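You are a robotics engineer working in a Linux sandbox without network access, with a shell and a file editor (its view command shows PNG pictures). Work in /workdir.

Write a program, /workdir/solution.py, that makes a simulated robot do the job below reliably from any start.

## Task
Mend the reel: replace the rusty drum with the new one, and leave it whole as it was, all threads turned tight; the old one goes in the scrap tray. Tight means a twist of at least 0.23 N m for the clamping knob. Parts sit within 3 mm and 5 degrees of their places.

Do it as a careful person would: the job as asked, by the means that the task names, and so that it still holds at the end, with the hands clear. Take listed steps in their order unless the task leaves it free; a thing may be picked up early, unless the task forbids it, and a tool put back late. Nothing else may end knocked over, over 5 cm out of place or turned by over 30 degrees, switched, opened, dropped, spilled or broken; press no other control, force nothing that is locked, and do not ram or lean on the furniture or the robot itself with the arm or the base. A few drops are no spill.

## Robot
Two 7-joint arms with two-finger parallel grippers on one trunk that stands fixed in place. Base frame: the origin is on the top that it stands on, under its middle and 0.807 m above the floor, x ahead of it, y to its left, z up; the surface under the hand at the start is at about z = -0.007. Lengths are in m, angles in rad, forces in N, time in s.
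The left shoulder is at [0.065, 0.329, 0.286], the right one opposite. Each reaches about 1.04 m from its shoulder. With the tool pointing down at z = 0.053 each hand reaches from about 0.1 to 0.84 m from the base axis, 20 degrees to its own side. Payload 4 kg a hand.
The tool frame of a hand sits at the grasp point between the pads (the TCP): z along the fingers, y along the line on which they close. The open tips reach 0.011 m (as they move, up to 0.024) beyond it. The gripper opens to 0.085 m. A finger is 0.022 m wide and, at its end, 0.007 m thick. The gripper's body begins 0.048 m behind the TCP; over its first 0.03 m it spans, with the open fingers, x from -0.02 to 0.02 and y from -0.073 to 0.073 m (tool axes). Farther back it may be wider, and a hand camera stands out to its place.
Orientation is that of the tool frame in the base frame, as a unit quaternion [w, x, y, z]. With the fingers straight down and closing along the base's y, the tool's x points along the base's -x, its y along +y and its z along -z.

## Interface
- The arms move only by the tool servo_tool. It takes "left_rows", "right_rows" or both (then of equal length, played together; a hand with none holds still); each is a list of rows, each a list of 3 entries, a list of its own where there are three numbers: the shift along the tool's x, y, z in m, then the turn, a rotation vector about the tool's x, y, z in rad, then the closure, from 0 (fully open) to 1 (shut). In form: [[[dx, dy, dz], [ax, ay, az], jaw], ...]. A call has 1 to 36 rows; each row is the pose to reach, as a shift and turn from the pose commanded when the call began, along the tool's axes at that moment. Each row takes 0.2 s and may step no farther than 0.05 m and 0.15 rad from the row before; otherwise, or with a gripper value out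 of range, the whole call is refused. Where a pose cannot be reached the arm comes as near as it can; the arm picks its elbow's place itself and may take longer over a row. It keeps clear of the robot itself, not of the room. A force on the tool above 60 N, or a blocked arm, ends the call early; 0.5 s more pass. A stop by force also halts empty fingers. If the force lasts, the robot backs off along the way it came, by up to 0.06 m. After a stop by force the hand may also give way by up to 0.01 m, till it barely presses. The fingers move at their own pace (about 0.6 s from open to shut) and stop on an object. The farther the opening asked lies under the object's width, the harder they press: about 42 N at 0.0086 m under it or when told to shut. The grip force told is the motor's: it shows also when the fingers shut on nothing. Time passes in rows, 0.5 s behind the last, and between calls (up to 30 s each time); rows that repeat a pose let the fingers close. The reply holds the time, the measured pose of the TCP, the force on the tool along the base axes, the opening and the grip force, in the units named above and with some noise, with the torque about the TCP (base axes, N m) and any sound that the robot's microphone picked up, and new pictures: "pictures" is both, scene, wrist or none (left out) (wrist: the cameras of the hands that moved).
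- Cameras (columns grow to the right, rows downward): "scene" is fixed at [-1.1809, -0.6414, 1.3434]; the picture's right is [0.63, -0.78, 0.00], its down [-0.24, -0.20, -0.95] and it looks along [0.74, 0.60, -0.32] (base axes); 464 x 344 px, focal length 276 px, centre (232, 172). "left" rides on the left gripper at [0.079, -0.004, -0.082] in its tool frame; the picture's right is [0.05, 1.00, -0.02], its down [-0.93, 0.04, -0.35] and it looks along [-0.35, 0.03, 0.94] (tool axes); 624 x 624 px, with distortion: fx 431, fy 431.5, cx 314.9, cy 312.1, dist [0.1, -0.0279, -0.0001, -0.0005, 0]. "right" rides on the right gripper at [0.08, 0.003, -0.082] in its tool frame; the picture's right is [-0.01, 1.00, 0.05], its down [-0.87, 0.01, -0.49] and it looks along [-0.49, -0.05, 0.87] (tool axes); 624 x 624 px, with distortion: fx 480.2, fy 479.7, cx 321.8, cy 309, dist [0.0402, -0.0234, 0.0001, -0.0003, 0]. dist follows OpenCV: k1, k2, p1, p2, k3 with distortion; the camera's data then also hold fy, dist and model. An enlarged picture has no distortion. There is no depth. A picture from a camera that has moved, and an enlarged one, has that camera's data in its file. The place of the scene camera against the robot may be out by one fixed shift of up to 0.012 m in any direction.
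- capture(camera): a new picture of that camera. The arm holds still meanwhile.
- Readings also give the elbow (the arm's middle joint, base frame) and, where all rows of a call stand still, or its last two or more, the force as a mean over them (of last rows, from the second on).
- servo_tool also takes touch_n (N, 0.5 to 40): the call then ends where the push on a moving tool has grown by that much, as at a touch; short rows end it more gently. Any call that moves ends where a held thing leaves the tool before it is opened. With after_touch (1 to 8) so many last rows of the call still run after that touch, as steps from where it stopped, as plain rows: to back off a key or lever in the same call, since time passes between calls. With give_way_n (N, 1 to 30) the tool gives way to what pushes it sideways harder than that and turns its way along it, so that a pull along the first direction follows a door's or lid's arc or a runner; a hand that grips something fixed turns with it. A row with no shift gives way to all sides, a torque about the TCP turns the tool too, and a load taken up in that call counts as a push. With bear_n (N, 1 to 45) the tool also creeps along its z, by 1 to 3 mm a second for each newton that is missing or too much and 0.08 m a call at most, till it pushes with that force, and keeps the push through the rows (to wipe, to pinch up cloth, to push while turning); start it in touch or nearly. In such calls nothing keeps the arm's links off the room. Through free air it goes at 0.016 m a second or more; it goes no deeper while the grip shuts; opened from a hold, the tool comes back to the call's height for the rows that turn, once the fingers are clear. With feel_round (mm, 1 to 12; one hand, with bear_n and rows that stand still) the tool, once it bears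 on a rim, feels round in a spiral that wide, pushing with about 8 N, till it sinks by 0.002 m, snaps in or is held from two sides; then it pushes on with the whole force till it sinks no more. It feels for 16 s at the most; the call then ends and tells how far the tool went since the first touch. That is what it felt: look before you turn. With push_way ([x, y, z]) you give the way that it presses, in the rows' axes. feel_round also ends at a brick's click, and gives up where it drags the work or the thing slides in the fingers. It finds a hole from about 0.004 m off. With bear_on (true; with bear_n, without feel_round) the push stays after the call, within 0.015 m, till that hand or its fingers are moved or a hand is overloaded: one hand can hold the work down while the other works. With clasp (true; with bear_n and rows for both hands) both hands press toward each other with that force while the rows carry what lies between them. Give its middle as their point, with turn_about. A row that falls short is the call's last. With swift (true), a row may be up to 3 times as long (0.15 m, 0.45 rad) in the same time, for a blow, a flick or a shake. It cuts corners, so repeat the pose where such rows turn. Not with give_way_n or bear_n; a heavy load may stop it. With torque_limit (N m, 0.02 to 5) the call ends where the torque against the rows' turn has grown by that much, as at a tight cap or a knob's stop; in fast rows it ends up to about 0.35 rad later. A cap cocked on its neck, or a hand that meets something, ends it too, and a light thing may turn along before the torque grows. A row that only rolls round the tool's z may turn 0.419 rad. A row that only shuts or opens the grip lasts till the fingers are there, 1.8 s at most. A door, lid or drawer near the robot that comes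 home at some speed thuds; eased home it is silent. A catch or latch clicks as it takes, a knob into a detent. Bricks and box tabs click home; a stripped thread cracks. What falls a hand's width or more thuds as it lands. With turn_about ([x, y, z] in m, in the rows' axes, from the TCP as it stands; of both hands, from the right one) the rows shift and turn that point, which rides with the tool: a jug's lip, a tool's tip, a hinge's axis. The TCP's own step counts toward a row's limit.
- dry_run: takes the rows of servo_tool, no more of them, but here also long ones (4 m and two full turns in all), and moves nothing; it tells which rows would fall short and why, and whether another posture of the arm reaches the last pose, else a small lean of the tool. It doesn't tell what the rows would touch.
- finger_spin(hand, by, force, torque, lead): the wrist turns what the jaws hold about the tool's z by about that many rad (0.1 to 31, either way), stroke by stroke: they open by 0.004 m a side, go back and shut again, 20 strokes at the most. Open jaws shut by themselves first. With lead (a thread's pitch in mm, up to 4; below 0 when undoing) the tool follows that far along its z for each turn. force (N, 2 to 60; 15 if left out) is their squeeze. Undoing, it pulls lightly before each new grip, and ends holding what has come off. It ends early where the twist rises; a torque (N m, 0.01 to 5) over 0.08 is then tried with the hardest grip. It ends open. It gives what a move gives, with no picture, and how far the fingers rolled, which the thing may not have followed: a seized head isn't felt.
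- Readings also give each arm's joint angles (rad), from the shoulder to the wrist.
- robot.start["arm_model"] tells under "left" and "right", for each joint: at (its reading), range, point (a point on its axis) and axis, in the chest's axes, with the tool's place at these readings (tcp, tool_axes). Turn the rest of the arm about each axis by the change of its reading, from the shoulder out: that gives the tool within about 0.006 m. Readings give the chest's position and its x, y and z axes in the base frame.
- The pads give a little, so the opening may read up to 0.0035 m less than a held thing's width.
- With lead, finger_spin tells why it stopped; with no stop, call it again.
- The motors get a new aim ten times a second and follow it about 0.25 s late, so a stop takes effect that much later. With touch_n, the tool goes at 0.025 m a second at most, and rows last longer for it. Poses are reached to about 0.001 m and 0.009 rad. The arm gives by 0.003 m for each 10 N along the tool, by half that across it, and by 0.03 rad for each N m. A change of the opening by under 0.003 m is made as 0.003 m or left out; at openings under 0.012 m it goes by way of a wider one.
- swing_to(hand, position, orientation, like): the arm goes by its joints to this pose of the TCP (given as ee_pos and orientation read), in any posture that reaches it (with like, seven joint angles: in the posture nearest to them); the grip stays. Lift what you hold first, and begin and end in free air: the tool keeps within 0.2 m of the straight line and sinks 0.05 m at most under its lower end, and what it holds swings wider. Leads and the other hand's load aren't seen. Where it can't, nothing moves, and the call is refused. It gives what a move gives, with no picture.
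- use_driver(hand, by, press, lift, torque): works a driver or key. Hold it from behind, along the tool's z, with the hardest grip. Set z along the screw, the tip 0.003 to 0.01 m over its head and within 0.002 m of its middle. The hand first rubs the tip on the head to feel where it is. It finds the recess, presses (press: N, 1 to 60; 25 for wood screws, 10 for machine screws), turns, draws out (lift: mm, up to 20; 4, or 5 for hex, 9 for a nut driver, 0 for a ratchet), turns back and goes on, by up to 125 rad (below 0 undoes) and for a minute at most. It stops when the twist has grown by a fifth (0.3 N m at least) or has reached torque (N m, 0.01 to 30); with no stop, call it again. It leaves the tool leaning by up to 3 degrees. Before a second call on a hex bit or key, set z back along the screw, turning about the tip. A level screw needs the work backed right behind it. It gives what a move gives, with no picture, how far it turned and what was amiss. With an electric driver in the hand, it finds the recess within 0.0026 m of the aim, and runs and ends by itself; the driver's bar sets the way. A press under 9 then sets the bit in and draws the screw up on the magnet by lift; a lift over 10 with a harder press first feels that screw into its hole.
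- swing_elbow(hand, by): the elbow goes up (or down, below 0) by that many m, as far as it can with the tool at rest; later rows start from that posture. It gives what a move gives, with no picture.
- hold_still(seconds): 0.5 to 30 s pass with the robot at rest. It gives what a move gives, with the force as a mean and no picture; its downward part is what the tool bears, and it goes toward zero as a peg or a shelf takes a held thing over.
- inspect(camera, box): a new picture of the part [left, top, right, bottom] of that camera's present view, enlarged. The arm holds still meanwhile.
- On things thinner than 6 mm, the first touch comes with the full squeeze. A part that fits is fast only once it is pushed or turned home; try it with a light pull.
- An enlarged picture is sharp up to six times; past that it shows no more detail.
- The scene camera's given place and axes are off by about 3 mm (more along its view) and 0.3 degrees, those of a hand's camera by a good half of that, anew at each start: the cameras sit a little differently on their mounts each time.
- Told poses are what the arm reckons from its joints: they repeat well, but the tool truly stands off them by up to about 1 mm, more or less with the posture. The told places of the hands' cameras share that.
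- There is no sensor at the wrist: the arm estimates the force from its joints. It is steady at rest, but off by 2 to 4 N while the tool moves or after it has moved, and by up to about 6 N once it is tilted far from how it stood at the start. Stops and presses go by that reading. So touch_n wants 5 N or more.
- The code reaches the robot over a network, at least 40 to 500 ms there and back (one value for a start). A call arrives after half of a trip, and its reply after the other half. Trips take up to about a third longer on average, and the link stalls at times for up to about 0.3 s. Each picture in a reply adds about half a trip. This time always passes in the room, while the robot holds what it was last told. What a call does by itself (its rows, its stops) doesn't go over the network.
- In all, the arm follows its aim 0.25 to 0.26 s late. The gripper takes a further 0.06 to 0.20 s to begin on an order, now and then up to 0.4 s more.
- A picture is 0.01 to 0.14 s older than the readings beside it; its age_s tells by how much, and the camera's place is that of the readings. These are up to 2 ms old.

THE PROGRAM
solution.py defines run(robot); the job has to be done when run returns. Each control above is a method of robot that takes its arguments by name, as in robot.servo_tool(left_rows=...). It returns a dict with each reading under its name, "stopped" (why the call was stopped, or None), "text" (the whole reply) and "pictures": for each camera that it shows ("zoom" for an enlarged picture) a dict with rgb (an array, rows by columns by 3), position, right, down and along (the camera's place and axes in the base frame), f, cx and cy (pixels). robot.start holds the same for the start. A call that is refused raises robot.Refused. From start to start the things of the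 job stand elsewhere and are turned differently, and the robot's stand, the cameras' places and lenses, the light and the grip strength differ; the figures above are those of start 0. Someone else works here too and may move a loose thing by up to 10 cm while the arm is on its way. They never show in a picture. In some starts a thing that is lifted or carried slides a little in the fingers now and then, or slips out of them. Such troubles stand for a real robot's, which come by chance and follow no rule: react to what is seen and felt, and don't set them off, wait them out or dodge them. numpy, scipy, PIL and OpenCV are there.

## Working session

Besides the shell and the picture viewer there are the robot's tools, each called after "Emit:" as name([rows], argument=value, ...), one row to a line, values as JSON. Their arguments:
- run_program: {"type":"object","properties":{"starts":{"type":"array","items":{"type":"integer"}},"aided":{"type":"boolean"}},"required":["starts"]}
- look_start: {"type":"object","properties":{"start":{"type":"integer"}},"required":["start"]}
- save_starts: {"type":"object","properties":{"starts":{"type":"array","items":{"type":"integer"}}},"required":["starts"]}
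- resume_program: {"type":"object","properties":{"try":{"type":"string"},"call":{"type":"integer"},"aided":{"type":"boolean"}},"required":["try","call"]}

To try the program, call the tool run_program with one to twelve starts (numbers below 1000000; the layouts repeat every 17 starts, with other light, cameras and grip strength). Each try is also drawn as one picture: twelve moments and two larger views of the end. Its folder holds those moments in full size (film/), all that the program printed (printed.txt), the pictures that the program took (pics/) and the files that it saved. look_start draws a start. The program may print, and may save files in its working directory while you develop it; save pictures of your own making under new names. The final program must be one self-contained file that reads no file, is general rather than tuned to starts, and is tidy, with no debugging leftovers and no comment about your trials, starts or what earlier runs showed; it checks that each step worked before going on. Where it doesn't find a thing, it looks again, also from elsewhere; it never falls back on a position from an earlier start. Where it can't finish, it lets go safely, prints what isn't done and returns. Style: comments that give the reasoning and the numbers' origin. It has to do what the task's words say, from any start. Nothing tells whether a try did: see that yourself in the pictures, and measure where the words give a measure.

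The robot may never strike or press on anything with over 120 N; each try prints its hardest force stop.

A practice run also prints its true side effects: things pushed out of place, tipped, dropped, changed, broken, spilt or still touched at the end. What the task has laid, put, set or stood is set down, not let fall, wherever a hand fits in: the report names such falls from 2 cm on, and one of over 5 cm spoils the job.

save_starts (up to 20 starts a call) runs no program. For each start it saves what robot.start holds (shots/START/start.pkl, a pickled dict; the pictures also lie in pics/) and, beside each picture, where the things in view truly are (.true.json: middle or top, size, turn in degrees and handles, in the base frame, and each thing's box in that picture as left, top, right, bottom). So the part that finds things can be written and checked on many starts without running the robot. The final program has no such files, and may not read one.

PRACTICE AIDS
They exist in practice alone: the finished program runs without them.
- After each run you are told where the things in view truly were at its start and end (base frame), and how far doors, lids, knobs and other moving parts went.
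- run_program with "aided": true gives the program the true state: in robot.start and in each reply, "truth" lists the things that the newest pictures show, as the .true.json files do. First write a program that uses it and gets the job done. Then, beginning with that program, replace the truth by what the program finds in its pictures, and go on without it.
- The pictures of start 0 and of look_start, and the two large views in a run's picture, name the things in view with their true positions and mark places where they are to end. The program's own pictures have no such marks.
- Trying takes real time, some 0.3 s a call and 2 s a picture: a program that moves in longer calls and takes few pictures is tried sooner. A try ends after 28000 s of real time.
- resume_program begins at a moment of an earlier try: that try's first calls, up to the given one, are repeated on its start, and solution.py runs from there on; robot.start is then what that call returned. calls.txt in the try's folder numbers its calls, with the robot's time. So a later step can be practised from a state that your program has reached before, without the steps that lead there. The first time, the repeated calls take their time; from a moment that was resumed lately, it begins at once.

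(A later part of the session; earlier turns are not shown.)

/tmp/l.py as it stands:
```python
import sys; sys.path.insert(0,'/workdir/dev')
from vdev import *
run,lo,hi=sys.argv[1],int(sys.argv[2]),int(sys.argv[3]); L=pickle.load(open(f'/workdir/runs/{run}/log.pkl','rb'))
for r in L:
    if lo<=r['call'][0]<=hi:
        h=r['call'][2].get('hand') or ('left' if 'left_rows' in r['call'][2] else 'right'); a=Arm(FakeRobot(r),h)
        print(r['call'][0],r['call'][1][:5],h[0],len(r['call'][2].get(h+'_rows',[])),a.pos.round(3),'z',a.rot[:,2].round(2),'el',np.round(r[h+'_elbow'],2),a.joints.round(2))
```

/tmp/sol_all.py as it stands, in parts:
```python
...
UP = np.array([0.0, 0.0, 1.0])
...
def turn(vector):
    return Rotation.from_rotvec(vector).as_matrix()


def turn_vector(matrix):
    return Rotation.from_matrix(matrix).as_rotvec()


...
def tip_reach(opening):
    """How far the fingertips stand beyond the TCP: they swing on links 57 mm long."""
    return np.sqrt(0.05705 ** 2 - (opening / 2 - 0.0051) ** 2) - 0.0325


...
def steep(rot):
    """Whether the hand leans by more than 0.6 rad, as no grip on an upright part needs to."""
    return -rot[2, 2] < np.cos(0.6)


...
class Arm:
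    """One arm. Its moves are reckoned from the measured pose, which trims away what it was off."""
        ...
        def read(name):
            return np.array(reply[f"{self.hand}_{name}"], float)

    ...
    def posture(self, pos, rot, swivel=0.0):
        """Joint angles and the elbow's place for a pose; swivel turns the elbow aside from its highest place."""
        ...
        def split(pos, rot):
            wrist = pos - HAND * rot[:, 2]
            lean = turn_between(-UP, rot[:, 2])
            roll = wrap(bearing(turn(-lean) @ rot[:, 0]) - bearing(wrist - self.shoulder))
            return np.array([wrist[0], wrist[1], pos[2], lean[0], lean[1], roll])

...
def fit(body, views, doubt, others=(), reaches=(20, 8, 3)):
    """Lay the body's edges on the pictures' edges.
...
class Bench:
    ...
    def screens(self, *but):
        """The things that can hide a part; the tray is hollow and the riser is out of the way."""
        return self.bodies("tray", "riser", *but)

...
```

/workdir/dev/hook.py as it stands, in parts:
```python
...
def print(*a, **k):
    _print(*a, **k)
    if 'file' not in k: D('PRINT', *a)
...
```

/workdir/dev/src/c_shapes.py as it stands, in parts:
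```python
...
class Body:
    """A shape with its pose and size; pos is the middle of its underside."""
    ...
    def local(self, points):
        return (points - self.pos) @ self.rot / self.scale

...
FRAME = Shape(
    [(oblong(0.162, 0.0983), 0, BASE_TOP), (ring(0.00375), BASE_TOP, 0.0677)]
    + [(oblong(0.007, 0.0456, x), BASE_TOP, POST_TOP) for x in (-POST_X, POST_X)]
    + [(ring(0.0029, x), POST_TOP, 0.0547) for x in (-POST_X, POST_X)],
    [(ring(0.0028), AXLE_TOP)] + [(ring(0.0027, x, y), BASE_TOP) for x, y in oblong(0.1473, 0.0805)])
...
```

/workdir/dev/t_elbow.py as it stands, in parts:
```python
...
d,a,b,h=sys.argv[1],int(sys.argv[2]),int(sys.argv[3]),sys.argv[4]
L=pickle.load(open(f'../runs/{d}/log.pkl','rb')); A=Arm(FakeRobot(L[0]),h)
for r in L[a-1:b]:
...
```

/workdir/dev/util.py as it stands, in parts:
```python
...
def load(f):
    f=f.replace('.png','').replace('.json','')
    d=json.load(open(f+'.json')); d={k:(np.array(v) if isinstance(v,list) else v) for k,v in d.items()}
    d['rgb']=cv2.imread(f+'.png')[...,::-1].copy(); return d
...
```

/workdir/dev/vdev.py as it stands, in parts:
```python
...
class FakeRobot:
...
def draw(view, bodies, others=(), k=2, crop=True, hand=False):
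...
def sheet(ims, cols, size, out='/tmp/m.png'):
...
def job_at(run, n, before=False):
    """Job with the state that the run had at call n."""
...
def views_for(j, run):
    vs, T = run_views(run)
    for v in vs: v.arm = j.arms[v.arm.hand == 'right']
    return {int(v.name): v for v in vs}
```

```bash
cd /workdir; python3 /tmp/l.py 039_start98 96 119 | cut -c1-170; echo; python3 /tmp/l.py 039_start98 186 212 | cut -c1-170; grep -n "PRINT\|turning" runs/039_start98/dbg.txt | cut -c1-170 | sed -n 6,22p
```

```text
96 swing l 0 [0.166 0.568 0.31 ] z [ 0.12  0.27 -0.95] el [0.   0.21 0.68] [-1.17 -0.33  0.    2.15 -0.01  1.02  0.02]
97 swing r 0 [ 0.238 -0.138  0.31 ] z [ 0.2   0.22 -0.96] el [-0.03 -0.43  0.69] [ 0.78 -0.32 -0.02  2.15 -0.02  1.02  0.03]
98 swing r 0 [ 0.263 -0.1    0.341] z [ 0.16  0.28 -0.95] el [-0.01 -0.4   0.69] [ 0.77 -0.24  0.02  2.   -0.1   1.06  0.01]
99 swing r 0 [ 0.29  -0.036  0.312] z [ 0.11  0.38 -0.92] el [ 0.04 -0.36  0.7 ] [ 0.78 -0.08  0.05  2.01 -0.27  0.87  0.06]
100 swing r 0 [0.296 0.031 0.279] z [ 0.06  0.5  -0.86] el [ 0.08 -0.31  0.71] [ 0.79  0.07  0.04  2.03 -0.54  0.7   0.24]
101 swing r 0 [0.282 0.096 0.246] z [ 0.   0.6 -0.8] el [ 0.13 -0.27  0.7 ] [ 0.77  0.21 -0.06  2.07 -0.88  0.53  0.52]
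102 swing r 0 [0.283 0.161 0.21 ] z [-0.05  0.7  -0.71] el [ 0.18 -0.21  0.67] [ 0.83  0.4  -0.03  2.05 -1.43  0.51  1.  ]
103 swing r 0 [0.311 0.222 0.177] z [-0.1   0.79 -0.61] el [ 0.23 -0.16  0.63] [ 0.82  0.62 -0.02  1.94 -1.72  0.65  1.23]
104 swing r 0 [0.316 0.229 0.122] z [-0.11  0.79 -0.6 ] el [ 0.26 -0.12  0.59] [ 0.81  0.76 -0.02  1.93 -1.88  0.7   1.42]
105 servo r 1 [0.316 0.229 0.122] z [-0.11  0.79 -0.6 ] el [ 0.26 -0.12  0.59] [ 0.81  0.76 -0.02  1.93 -1.88  0.7   1.42]
106 swing r 0 [0.317 0.227 0.123] z [-0.11  0.79 -0.6 ] el [ 0.22 -0.08  0.58] [ 1.04  0.78  0.32  1.94 -1.9   0.91  1.33]
107 servo r 21 [0.317 0.229 0.022] z [-0.11  0.79 -0.6 ] el [ 0.25 -0.03  0.51] [ 1.02  1.02  0.29  1.92 -2.1   1.    1.56]
108 servo r 8 [0.319 0.234 0.016] z [-0.11  0.81 -0.57] el [ 0.26 -0.02  0.49] [ 1.01  1.05  0.28  1.9  -2.13  1.03  1.59]
109 servo r 11 [0.318 0.231 0.104] z [-0.11  0.79 -0.6 ] el [ 0.22 -0.07  0.57] [ 1.02  0.82  0.3   1.93 -1.94  0.9   1.37]
110 swing r 0 [0.318 0.232 0.105] z [-0.11  0.79 -0.6 ] el [ 0.27 -0.11  0.58] [ 0.83  0.8   0.    1.92 -1.92  0.72  1.47]
111 servo r 2 [0.318 0.231 0.123] z [-0.11  0.79 -0.6 ] el [ 0.26 -0.12  0.59] [ 0.82  0.76 -0.    1.92 -1.87  0.7   1.41]
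112 swing r 0 [0.294 0.193 0.195] z [-0.08  0.74 -0.67] el [ 0.2  -0.18  0.65] [ 0.85  0.5   0.    2.   -1.59  0.58  1.12]
113 swing r 0 [0.279 0.129 0.23 ] z [-0.02  0.65 -0.76] el [ 0.15 -0.24  0.69] [ 0.83  0.3  -0.03  2.07 -1.15  0.51  0.75]
114 swing r 0 [0.29  0.063 0.263] z [ 0.03  0.55 -0.83] el [ 0.1  -0.29  0.7 ] [ 0.82  0.13  0.04  2.06 -0.7   0.61  0.37]
115 swing r 0 [ 0.296 -0.003  0.296] z [ 0.09  0.45 -0.89] el [ 0.06 -0.34  0.71] [ 0.81 -0.01  0.08  2.02 -0.4   0.78  0.15]
116 swing r 0 [ 0.278 -0.069  0.328] z [ 0.14  0.34 -0.93] el [ 0.01 -0.38  0.7 ] [ 0.7  -0.16 -0.02  2.01 -0.2   0.96  0.05]
117 swing r 0 [ 0.243 -0.128  0.356] z [ 0.19  0.23 -0.95] el [-0.03 -0.43  0.69] [ 0.77 -0.32 -0.02  2.   -0.04  1.15  0.02]
118 swing r 0 [ 0.237 -0.138  0.31 ] z [ 0.2   0.22 -0.96] el [-0.03 -0.43  0.69] [ 0.8  -0.32 -0.01  2.15 -0.01  1.02  0.02]
119 swing r 0 [ 0.167 -0.569  0.31 ] z [ 0.12 -0.27 -0.96] el [ 0.   -0.21  0.68] [-1.17 -0.32 -0.01  2.15 -0.    1.02  0.01]

186 servo r 27 [0.306 0.222 0.136] z [-0.13  0.74 -0.66] el [ 0.38 -0.24  0.54] [ 0.28  0.92 -0.9   1.88 -0.26  0.02  3.06]
187 swing r 0 [0.306 0.222 0.136] z [-0.12  0.74 -0.66] el [ 0.25 -0.14  0.61] [ 0.82  0.69 -0.05  1.91 -1.67  0.59 -2.08]
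188 servo r 35 [ 0.234 -0.134  0.31 ] z [ 0.19  0.22 -0.96] el [-0.01 -0.44  0.68] [ 0.96 -0.33  0.08  2.15  0.04  1.02 -0.04]
189 swing r 0 [ 0.167 -0.569  0.31 ] z [ 0.12 -0.27 -0.96] el [ 0.   -0.21  0.68] [-1.16 -0.32  0.    2.15 -0.    1.02  0.02]
190 swing r 0 [ 0.238 -0.138  0.31 ] z [ 0.2   0.22 -0.96] el [-0.03 -0.43  0.68] [ 0.78 -0.32 -0.02  2.15 -0.02  1.02  0.03]
191 servo r 27 [0.296 0.224 0.137] z [-0.12  0.74 -0.66] el [ 0.38 -0.24  0.55] [ 0.3   0.92 -0.91  1.91 -0.28 -0.02  3.06]
192 swing r 0 [0.296 0.225 0.137] z [-0.13  0.74 -0.66] el [ 0.24 -0.13  0.61] [ 0.85  0.68 -0.03  1.92 -1.7   0.6  -2.08]
193 servo r 35 [ 0.226 -0.13   0.309] z [ 0.19  0.22 -0.96] el [-0.01 -0.45  0.68] [ 1.   -0.33  0.08  2.16  0.05  1.02 -0.08]
194 swing r 0 [ 0.167 -0.568  0.31 ] z [ 0.12 -0.27 -0.96] el [ 0.   -0.21  0.68] [-1.16 -0.32  0.    2.15 -0.01  1.02  0.02]
195 swing r 0 [ 0.238 -0.139  0.31 ] z [ 0.2   0.22 -0.96] el [-0.03 -0.43  0.68] [ 0.77 -0.32 -0.03  2.15 -0.02  1.02  0.03]
196 servo r 27 [0.29  0.22  0.134] z [-0.13  0.74 -0.67] el [ 0.38 -0.24  0.55] [ 0.3   0.92 -0.91  1.92 -0.32 -0.02  3.06]
197 swing r 0 [0.289 0.22  0.134] z [-0.13  0.73 -0.67] el [ 0.24 -0.13  0.61] [ 0.86  0.68 -0.03  1.94 -1.72  0.59 -2.1 ]
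198 servo r 35 [ 0.228 -0.13   0.309] z [ 0.19  0.24 -0.95] el [-0.01 -0.45  0.68] [ 0.98 -0.34  0.08  2.16  0.04  1.   -0.04]
199 swing r 0 [ 0.166 -0.568  0.31 ] z [ 0.12 -0.27 -0.95] el [ 0.   -0.21  0.68] [-1.16 -0.33 -0.    2.15 -0.    1.02  0.01]
200 swing r 0 [ 0.238 -0.139  0.31 ] z [ 0.2   0.21 -0.96] el [-0.03 -0.43  0.68] [ 0.78 -0.32 -0.03  2.15 -0.01  1.02  0.02]
201 servo r 27 [0.291 0.221 0.134] z [-0.13  0.74 -0.66] el [ 0.38 -0.24  0.55] [ 0.3   0.92 -0.91  1.92 -0.32 -0.    3.06]
202 swing r 0 [0.291 0.221 0.134] z [-0.14  0.74 -0.66] el [ 0.24 -0.14  0.61] [ 0.84  0.69 -0.04  1.93 -1.7   0.6  -2.09]
203 servo r 35 [ 0.227 -0.13   0.311] z [ 0.19  0.22 -0.96] el [-0.01 -0.45  0.68] [ 1.   -0.33  0.08  2.15  0.05  1.02 -0.08]
204 swing r 0 [ 0.166 -0.569  0.31 ] z [ 0.12 -0.27 -0.96] el [ 0.   -0.21  0.68] [-1.16 -0.32 -0.01  2.15 -0.    1.02  0.01]
205 swing r 0 [ 0.239 -0.138  0.31 ] z [ 0.2   0.21 -0.96] el [-0.03 -0.43  0.69] [ 0.79 -0.32 -0.01  2.15 -0.01  1.02  0.02]
206 servo r 27 [0.291 0.219 0.134] z [-0.13  0.74 -0.67] el [ 0.38 -0.24  0.55] [ 0.3   0.92 -0.91  1.92 -0.32 -0.01  3.06]
207 swing r 0 [0.291 0.219 0.133] z [-0.13  0.73 -0.67] el [ 0.24 -0.14  0.61] [ 0.84  0.68 -0.05  1.94 -1.71  0.59 -2.1 ]
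208 servo r 35 [ 0.228 -0.131  0.309] z [ 0.19  0.23 -0.95] el [-0.01 -0.45  0.68] [ 0.99 -0.34  0.08  2.16  0.04  1.01 -0.05]
209 swing r 0 [ 0.167 -0.569  0.31 ] z [ 0.12 -0.27 -0.95] el [ 0.   -0.21  0.68] [-1.16 -0.33 -0.    2.15  0.    1.01  0.  ]
210 swing r 0 [ 0.239 -0.139  0.31 ] z [ 0.2   0.21 -0.96] el [-0.03 -0.43  0.69] [ 0.78 -0.32 -0.02  2.15 -0.01  1.02  0.03]
211 servo r 27 [0.303 0.222 0.136] z [-0.13  0.74 -0.66] el [ 0.38 -0.24  0.54] [ 0.28  0.92 -0.91  1.89 -0.25  0.02  3.04]
212 swing r 0 [0.302 0.222 0.136] z [-0.13  0.74 -0.66] el [ 0.25 -0.14  0.61] [ 0.82  0.69 -0.04  1.92 -1.68  0.6  -2.1 ]
29:[142 t=445] turning [-0.09, -0.37, 0.44, 0.85, 1.69] 15s
31:[165 t=511] PRINT the fingers did not come down on the frame's base; trying again
33:[165 t=511] turning [-0.07, -0.99, 0.37, 0.86, -1.46] 12s
35:[184 t=593] PRINT the fingers did not come down on the frame's base; trying again
37:[184 t=593] turning [-0.1, -0.95, 0.47, 0.87, -1.32] 14s
38:[186 t=619] PRINT   [186] ['the right upper arm leant on something, up to 88 N', 'stopped in row 27 (right hand): the arm was blocked (upper arm on something outside);
39:[187 t=635] PRINT   [187] ['the right upper arm leant on something, up to 17 N']
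40:[189 t=650] PRINT the right arm was stopped: stopped in row 27 (right hand): the arm was blocked (upper arm on something outside); the commanded pose is now the measur
42:[189 t=650] turning [-0.1, -0.95, 0.47, 0.87, -1.32] 16s
43:[191 t=679] PRINT   [191] ['the right upper arm leant on something, up to 68 N', 'stopped in row 27 (right hand): the arm was blocked (upper arm on something outside);
44:[194 t=709] PRINT the right arm was stopped: stopped in row 27 (right hand): the arm was blocked (upper arm on something outside); the commanded pose is now the measur
46:[194 t=709] turning [-0.1, -0.95, 0.47, 0.87, -1.32] 15s
47:[196 t=737] PRINT   [196] ['the right upper arm leant on something, up to 69 N', 'stopped in row 27 (right hand): the arm was blocked (upper arm on something outside);
48:[199 t=768] PRINT the right arm was stopped: stopped in row 27 (right hand): the arm was blocked (upper arm on something outside); the commanded pose is now the measur
50:[199 t=768] turning [-0.1, -0.95, 0.47, 0.87, -1.32] 16s
51:[201 t=797] PRINT   [201] ['the right upper arm leant on something, up to 65 N', 'stopped in row 27 (right hand): the arm was blocked (upper arm on something outside);
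52:[204 t=827] PRINT the right arm was stopped: stopped in row 27 (right hand): the arm was blocked (upper arm on something outside); the commanded pose is now the measur
```

```bash
cd /workdir/dev; cat > /tmp/w.py <<'E'
exec(open('/workdir/dev/vdev.py').read())
ims = []
for run, n in (('039_start99', 260), ('039_start101', 76), ('039_start101', 41), ('039_start98', 105)):
    j = job_at(run, n, True); vs = views_for(j, run); v = vs[n]
    f = fit(j.things['frame'], [v], [0.003, 0.003, 0, 0, 0, 0.05], j.screens('frame'))
    g = fit(j.things['frame'], [v], [0.003, 0.003, 0.004, 0, 0, 0.05], j.screens('frame'), (30, 16, 8, 3))
    print(run, f.match, f.pos - j.things['frame'].pos, g.match, g.pos - j.things['frame'].pos, j.scale)
    ims.append(draw(v, [f], j.screens('frame'), k=1, crop=False))
sheet(ims, 2, 560)
E
python3 /tmp/w.py
```

```text
039_start99 0.3832660273437404 [ 0.0022 -0.0041  0.    ] 0.7529891430489792 [ 0.002   0.002  -0.0042] 1.0243184190992254
039_start101 0.35328879245279654 [-0.004  -0.0036  0.    ] 0.5490660590570918 [-0.0037  0.0036  0.0042] 0.974561341673233
039_start101 0.4310204143798478 [-0.008   0.0034  0.    ] 0.6408284039145535 [-0.0074  0.0022  0.0024] 0.9787003226834311
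039_start98 0.5830745823789291 [ 0.0006 -0.0019  0.    ] 0.6842289644323343 [ 0.0012 -0.0023  0.0017] 0.9855523166317112
```

View /tmp/m.png

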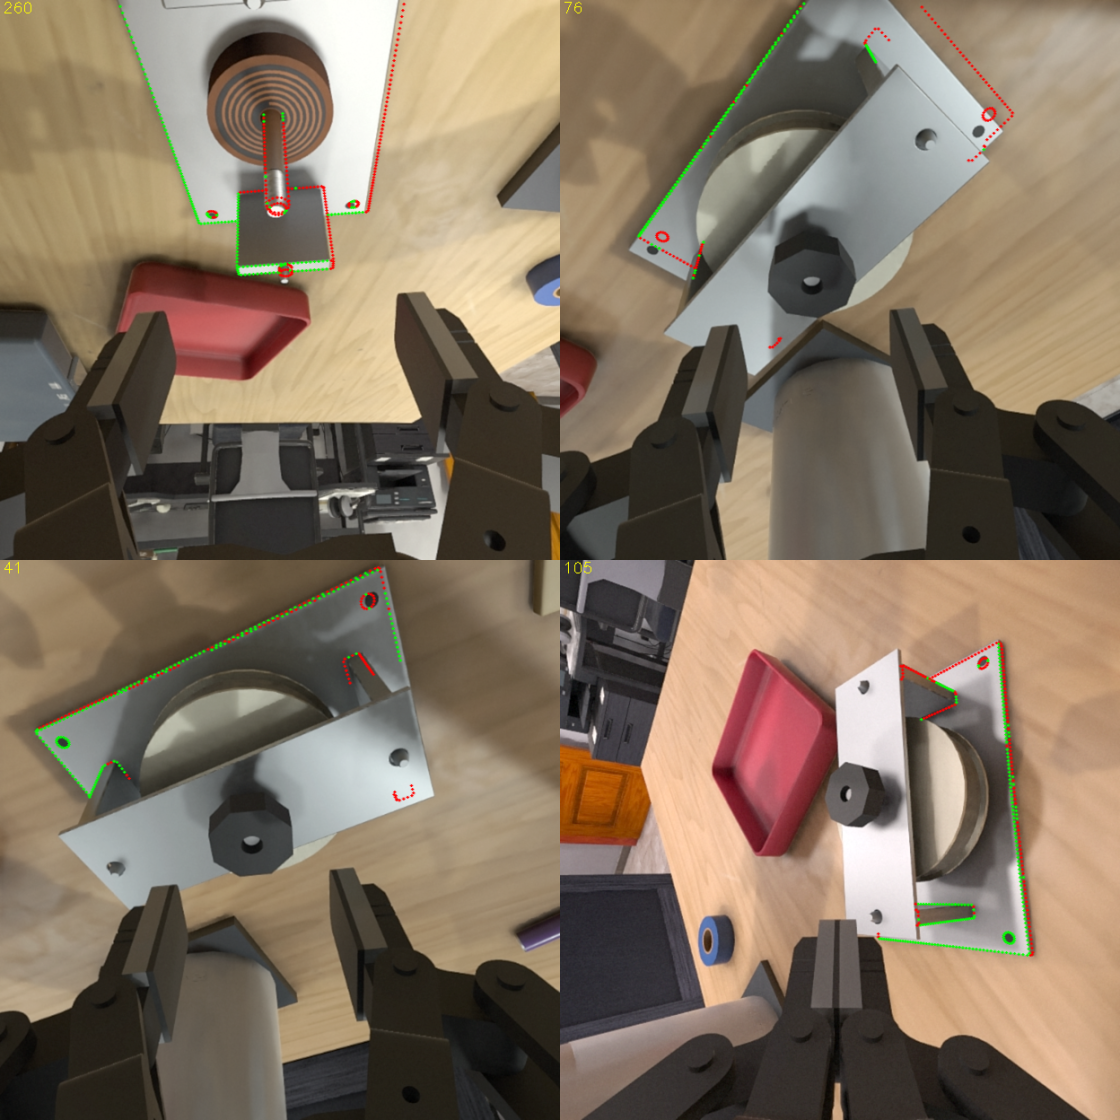

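```bash
cd /workdir/dev; grep -H " hold " ../runs/03[89]*/dbg.txt | sed 's#../runs/##; s#/dbg.txt##' | cut -c1-90; cat > /tmp/w.py <<'E'
import sys; sys.path.insert(0,'/workdir/dev')
from vdev import *
rows = []
for d in sorted(glob.glob('/workdir/runs/03[0189]_*')):
    L = pickle.load(open(d + '/log.pkl', 'rb')); S, _ = pickle.load(open(d + '/states.pkl', 'rb')); edge = max(0.375, S[-1]['things']['riser'][0][0] - 0.11)
    for p, r in zip(L, L[1:]):
        if r['call'][1] != 'servo_tool': continue
        h = 'left' if 'left_rows' in r['call'][2] else 'right'; a = Arm(FakeRobot(r), h); b = Arm(FakeRobot(p), h); el = np.array(r[h + '_elbow'])
        dr = np.linalg.norm(el - a.posture(a.pos, a.rot)[1]); d0 = np.linalg.norm(np.array(p[h + '_elbow']) - b.posture(b.pos, b.rot)[1])
        gap = np.linalg.norm(np.maximum([edge, 0.52] - el[::2], 0)) - 0.05
        rows.append((dr - d0, dr, gap, d.split('/')[-1], r['call'][0], h, len(r['call'][2][h + '_rows']), steep(a.rot) or steep(b.rot), el.round(2), a.pos.round(2)))
print(len(rows), [sum(r[0] > t for r in rows) for t in (0.02, 0.04, 0.06, 0.08, 0.1)])
for r in sorted([r for r in rows if r[3] != '039_start98'], key=lambda r: -r[0])[:10]: print(*[round(x, 3) if isinstance(x, float) else x for x in r])
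print()
for r in sorted([r for r in rows if r[3] != '039_start98'], key=lambda r: r[2])[:8]: print(*[round(x, 3) if isinstance(x, float) else x for x in r])
print(min(r[2] for r in rows if r[3] == '039_start98'))
E
python3 /tmp/w.py
```

```text
038_start90:[49 t=188] hold [ 0.3 -0.5 -2.3] [-4.3  9.4 25.8] sw 0.40 elbow [314.  107.1 5
038_start90:[416 t=981] hold [-0.5  0.2  0.7] [-2.1  7.5 24.7] sw -0.21 elbow [233.   98.1
038_start91:[49 t=190] hold [ 1.7 -0.3 -2.7] [ 0.8  5.6 24.8] sw 0.40 elbow [348.  114.1 5
038_start92:[49 t=195] hold [ 0.3 -0.1 -0.7] [ 1.2  3.9 25.2] sw -0.15 elbow [105.  689.1 
038_start92:[436 t=1110] hold [ 0.1 -0.4 -0.8] [ 0.8  5.6 26.1] sw -0.26 elbow [114.2 688.
038_start93:[49 t=178] hold [-1.1 -0.3 -0.7] [-3.3  4.7 24.9] sw 0.26 elbow [275.  115.1 5
038_start94:[49 t=194] hold [-0.1  0.3 -0.9] [-1.6  1.8 25.3] sw 0.38 elbow [300.  106.1 5
038_start95:[49 t=187] hold [-1.2 -0.  -0.4] [ 0.4  1.  24.8] sw -0.06 elbow [269.1 579.  
039_start102:[49 t=180] hold [-0.1  0.  -0.2] [ 0.  -1.9 23.4] sw -0.29 elbow [ 284.1 -106
039_start102:[349 t=818] hold [-0.8 -0.5  0.1] [ 0.7 -3.5 25.5] sw -0.35 elbow [278.1 -94.
039_start103:[96 t=320] hold [ 1.2  0.4 -3.9] [ 5.5 -2.6 26.2] sw 0.24 elbow [ 345.1 -550.
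039_start103:[354 t=904] hold [ 0.5 -0.7 -4.1] [ 7.1 -1.9 25.1] sw 0.31 elbow [ 351.  -535
039_start105:[86 t=290] hold [-0.3 -0.2 -1.3] [ 1.6  4.  25.2] sw -0.11 elbow [253.8 584. 
039_start105:[394 t=1046] hold [ 0.4 -0.3 -0.5] [ 2.2  4.2 24. ] sw 0.06 elbow [292.  519.
039_start112:[110 t=350] hold [-0.5  0.4 -1.4] [-0.1 -8.9 24.9] sw 0.39 elbow [230.  -11.9
039_start112:[252 t=693] hold [-0.8  0.6 -0.3] [-2.1 -8.4 25.3] sw 0.34 elbow [182.9   1.9
039_start112:[511 t=1254] hold [ 0.4  0.8 -1.4] [-1.4 -6.6 23.9] sw 0.37 elbow [199.1   6.
039_start97:[49 t=185] hold [ 0.4  0.1 -1.6] [ 0.3 -2.2 25. ] sw -0.37 elbow [ 314.  -164.
039_start97:[301 t=740] hold [-0.2  0.1 -0.8] [ 0.6 -1.2 24.8] sw -0.40 elbow [ 318.8 -160
039_start99:[99 t=313] hold [ 0.2  0.  -2.2] [ 1.8  5.1 24.9] sw 0.12 elbow [134.9 664.  5
13366 [np.int64(1457), np.int64(1107), np.int64(807), np.int64(593), np.int64(367)]
0.305 0.361 0.36 031_start76 5 right 24 False [-0.04 -0.05  0.59] [ 0.29 -0.2   0.31]
0.274 0.346 0.359 031_start70 5 right 25 False [-0.03 -0.06  0.59] [ 0.3  -0.22  0.31]
0.27 0.311 0.448 039_start99 3 left 24 False [-0.09  0.55  0.61] [0.27 0.48 0.31]
0.245 0.29 0.37 038_start93 5 right 26 False [-0.05 -0.1   0.62] [ 0.3  -0.23  0.31]
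0.228 0.258 0.407 038_start90 5 right 25 False [-0.08 -0.14  0.63] [ 0.29 -0.21  0.31]
0.221 0.255 0.451 030_start52 5 right 25 False [-0.07 -0.14  0.64] [ 0.3  -0.22  0.31]
0.179 0.188 0.466 031_start72 3 left 24 False [-0.11  0.23  0.66] [0.28 0.18 0.31]
0.171 0.197 0.459 031_start81 3 left 24 False [-0.1   0.45  0.66] [0.28 0.47 0.31]
0.168 0.181 0.443 038_start93 3 left 23 False [-0.12  0.25  0.66] [0.26 0.16 0.31]
0.162 0.179 0.458 031_start75 3 left 23 False [-0.11  0.42  0.66] [0.27 0.49 0.31]

0.001 0.139 0.006 039_start97 301 right 8 False [ 0.32 -0.16  0.57] [ 0.26 -0.14  0.03]
0.001 0.139 0.011 038_start90 49 left 8 True [0.31 0.11 0.54] [0.31 0.05 0.02]
0.001 0.13 0.011 039_start97 49 right 8 False [ 0.31 -0.16  0.58] [ 0.26 -0.14  0.03]
-0.001 0.117 0.012 030_start51 49 left 8 True [0.31 0.13 0.56] [0.21 0.15 0.02]
0.031 0.138 0.012 039_start97 300 right 20 False [ 0.31 -0.16  0.58] [ 0.26 -0.14  0.03]
0.0 0.142 0.013 031_start73 49 left 8 True [0.32 0.11 0.53] [0.31 0.05 0.02]
0.001 0.12 0.015 030_start51 303 left 8 False [0.31 0.14 0.57] [0.22 0.12 0.02]
0.001 0.126 0.015 030_start63 314 left 8 True [0.31 0.11 0.54] [0.26 0.03 0.03]
-0.022099999999999967
```

```bash
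cd /workdir/dev; cat > /tmp/w.py <<'E'
import sys; sys.path.insert(0,'/workdir/dev')
from vdev import *
np.set_printoptions(precision=2)
for run in ('039_start98', '039_start112', '038_start90'):
    L = pickle.load(open(f'/workdir/runs/{run}/log.pkl', 'rb')); T = None
    for p, r in zip(L, L[1:]):
        for x in r.get('truth') or []:
            if x['name'] == 'reel frame': T = x
        if r['call'][2].get('bear_on'):
            h = 'left' if 'left_rows' in r['call'][2] else 'right'; a = Arm(FakeRobot(r), h); b = Arm(FakeRobot(p), h)
            f = Body(FRAME, np.r_[T['centre'][:2], T['foot_top_z'][0]], turn(np.radians(T['yaw']) * UP))
            c = lambda a: 1000 * f.local(a.pos - a.rot @ (np.sign(a.rot[2]) * [0.011, 0.007, tip_reach(0)]))
            print(run, r['call'][0], h, 'corner', c(b), c(a), 'F', b.force, a.force, 'up in tool', a.rot[2], 'turn', turn_vector(a.rot @ b.rot.T) * 100, 'w', a.width, f"{r['t'] - p['t']:.1f}s")
E
python3 /tmp/w.py
```

```text
039_start98 108 right corner [77.88 43.85  5.95] [72.53 41.21  0.2 ] F [ 1.8 -3.2  0.3] [ 1.6 -6.3 25.2] up in tool [ 0.32 -0.76 -0.57] turn [ 3.03 -0.35  0.46] w 0.0 2.5s
039_start98 131 right corner [68.24 45.33  5.56] [63.37 42.79 -0.27] F [ 1.3 -3.2  1.1] [ 0.2 -4.3 25.2] up in tool [ 0.31 -0.7  -0.64] turn [2.74 0.15 0.19] w 0.0 2.4s
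039_start98 154 right corner [77.61 43.64  6.51] [72.94 41.32  0.31] F [ 2.2 -2.3  1.4] [ 1.3 -5.1 24.4] up in tool [ 0.09 -0.76 -0.64] turn [ 2.69 -0.02  0.41] w 0.0 2.4s
039_start98 179 right corner [77.62 45.69  5.37] [72.13 42.27 -0.61] F [ 2.2 -2.2  0.9] [ 1.6 -4.9 25.4] up in tool [-0.09  0.78 -0.62] turn [3.31 0.01 0.24] w 0.0 2.4s
039_start112 110 right corner [ 76.78 -44.8    6.08] [ 75.65 -44.31   2.15] F [ 1.2 -0.6  4.7] [-0.1 -8.9 24.9] up in tool [-0.3  -0.64 -0.71] turn [ 1.43 -1.03  0.02] w 0.0 2.2s
039_start112 252 right corner [ 74.76 -44.7    6.64] [ 74.32 -44.61   3.13] F [1.  0.9 3.8] [-2.1 -8.4 25.3] up in tool [-0.66  0.08 -0.75] turn [ 0.82 -0.83 -0.08] w 0.0 2.2s
039_start112 511 right corner [ 76.49 -43.15   6.61] [ 75.35 -43.58   2.06] F [0.6 1.4 5. ] [-1.4 -6.6 23.9] up in tool [-0.46 -0.57 -0.68] turn [ 1.02 -1.16 -0.36] w 0.0 2.3s
038_start90 49 left corner [-71.69  40.55   5.24] [-71.54  40.4    0.06] F [-0.2  4.1 -1.5] [-4.3  9.4 25.8] up in tool [-0.36 -0.54 -0.76] turn [-1.63  0.41 -0.32] w 0.0 2.2s
038_start90 416 left corner [-68.28 -53.56   5.51] [-72.54 -40.39   3.01] F [0.9 3.4 2.2] [-2.1  7.5 24.7] up in tool [-0.45 -0.   -0.89] turn [-0.85 -0.6   0.05] w 0.0 2.3s
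```

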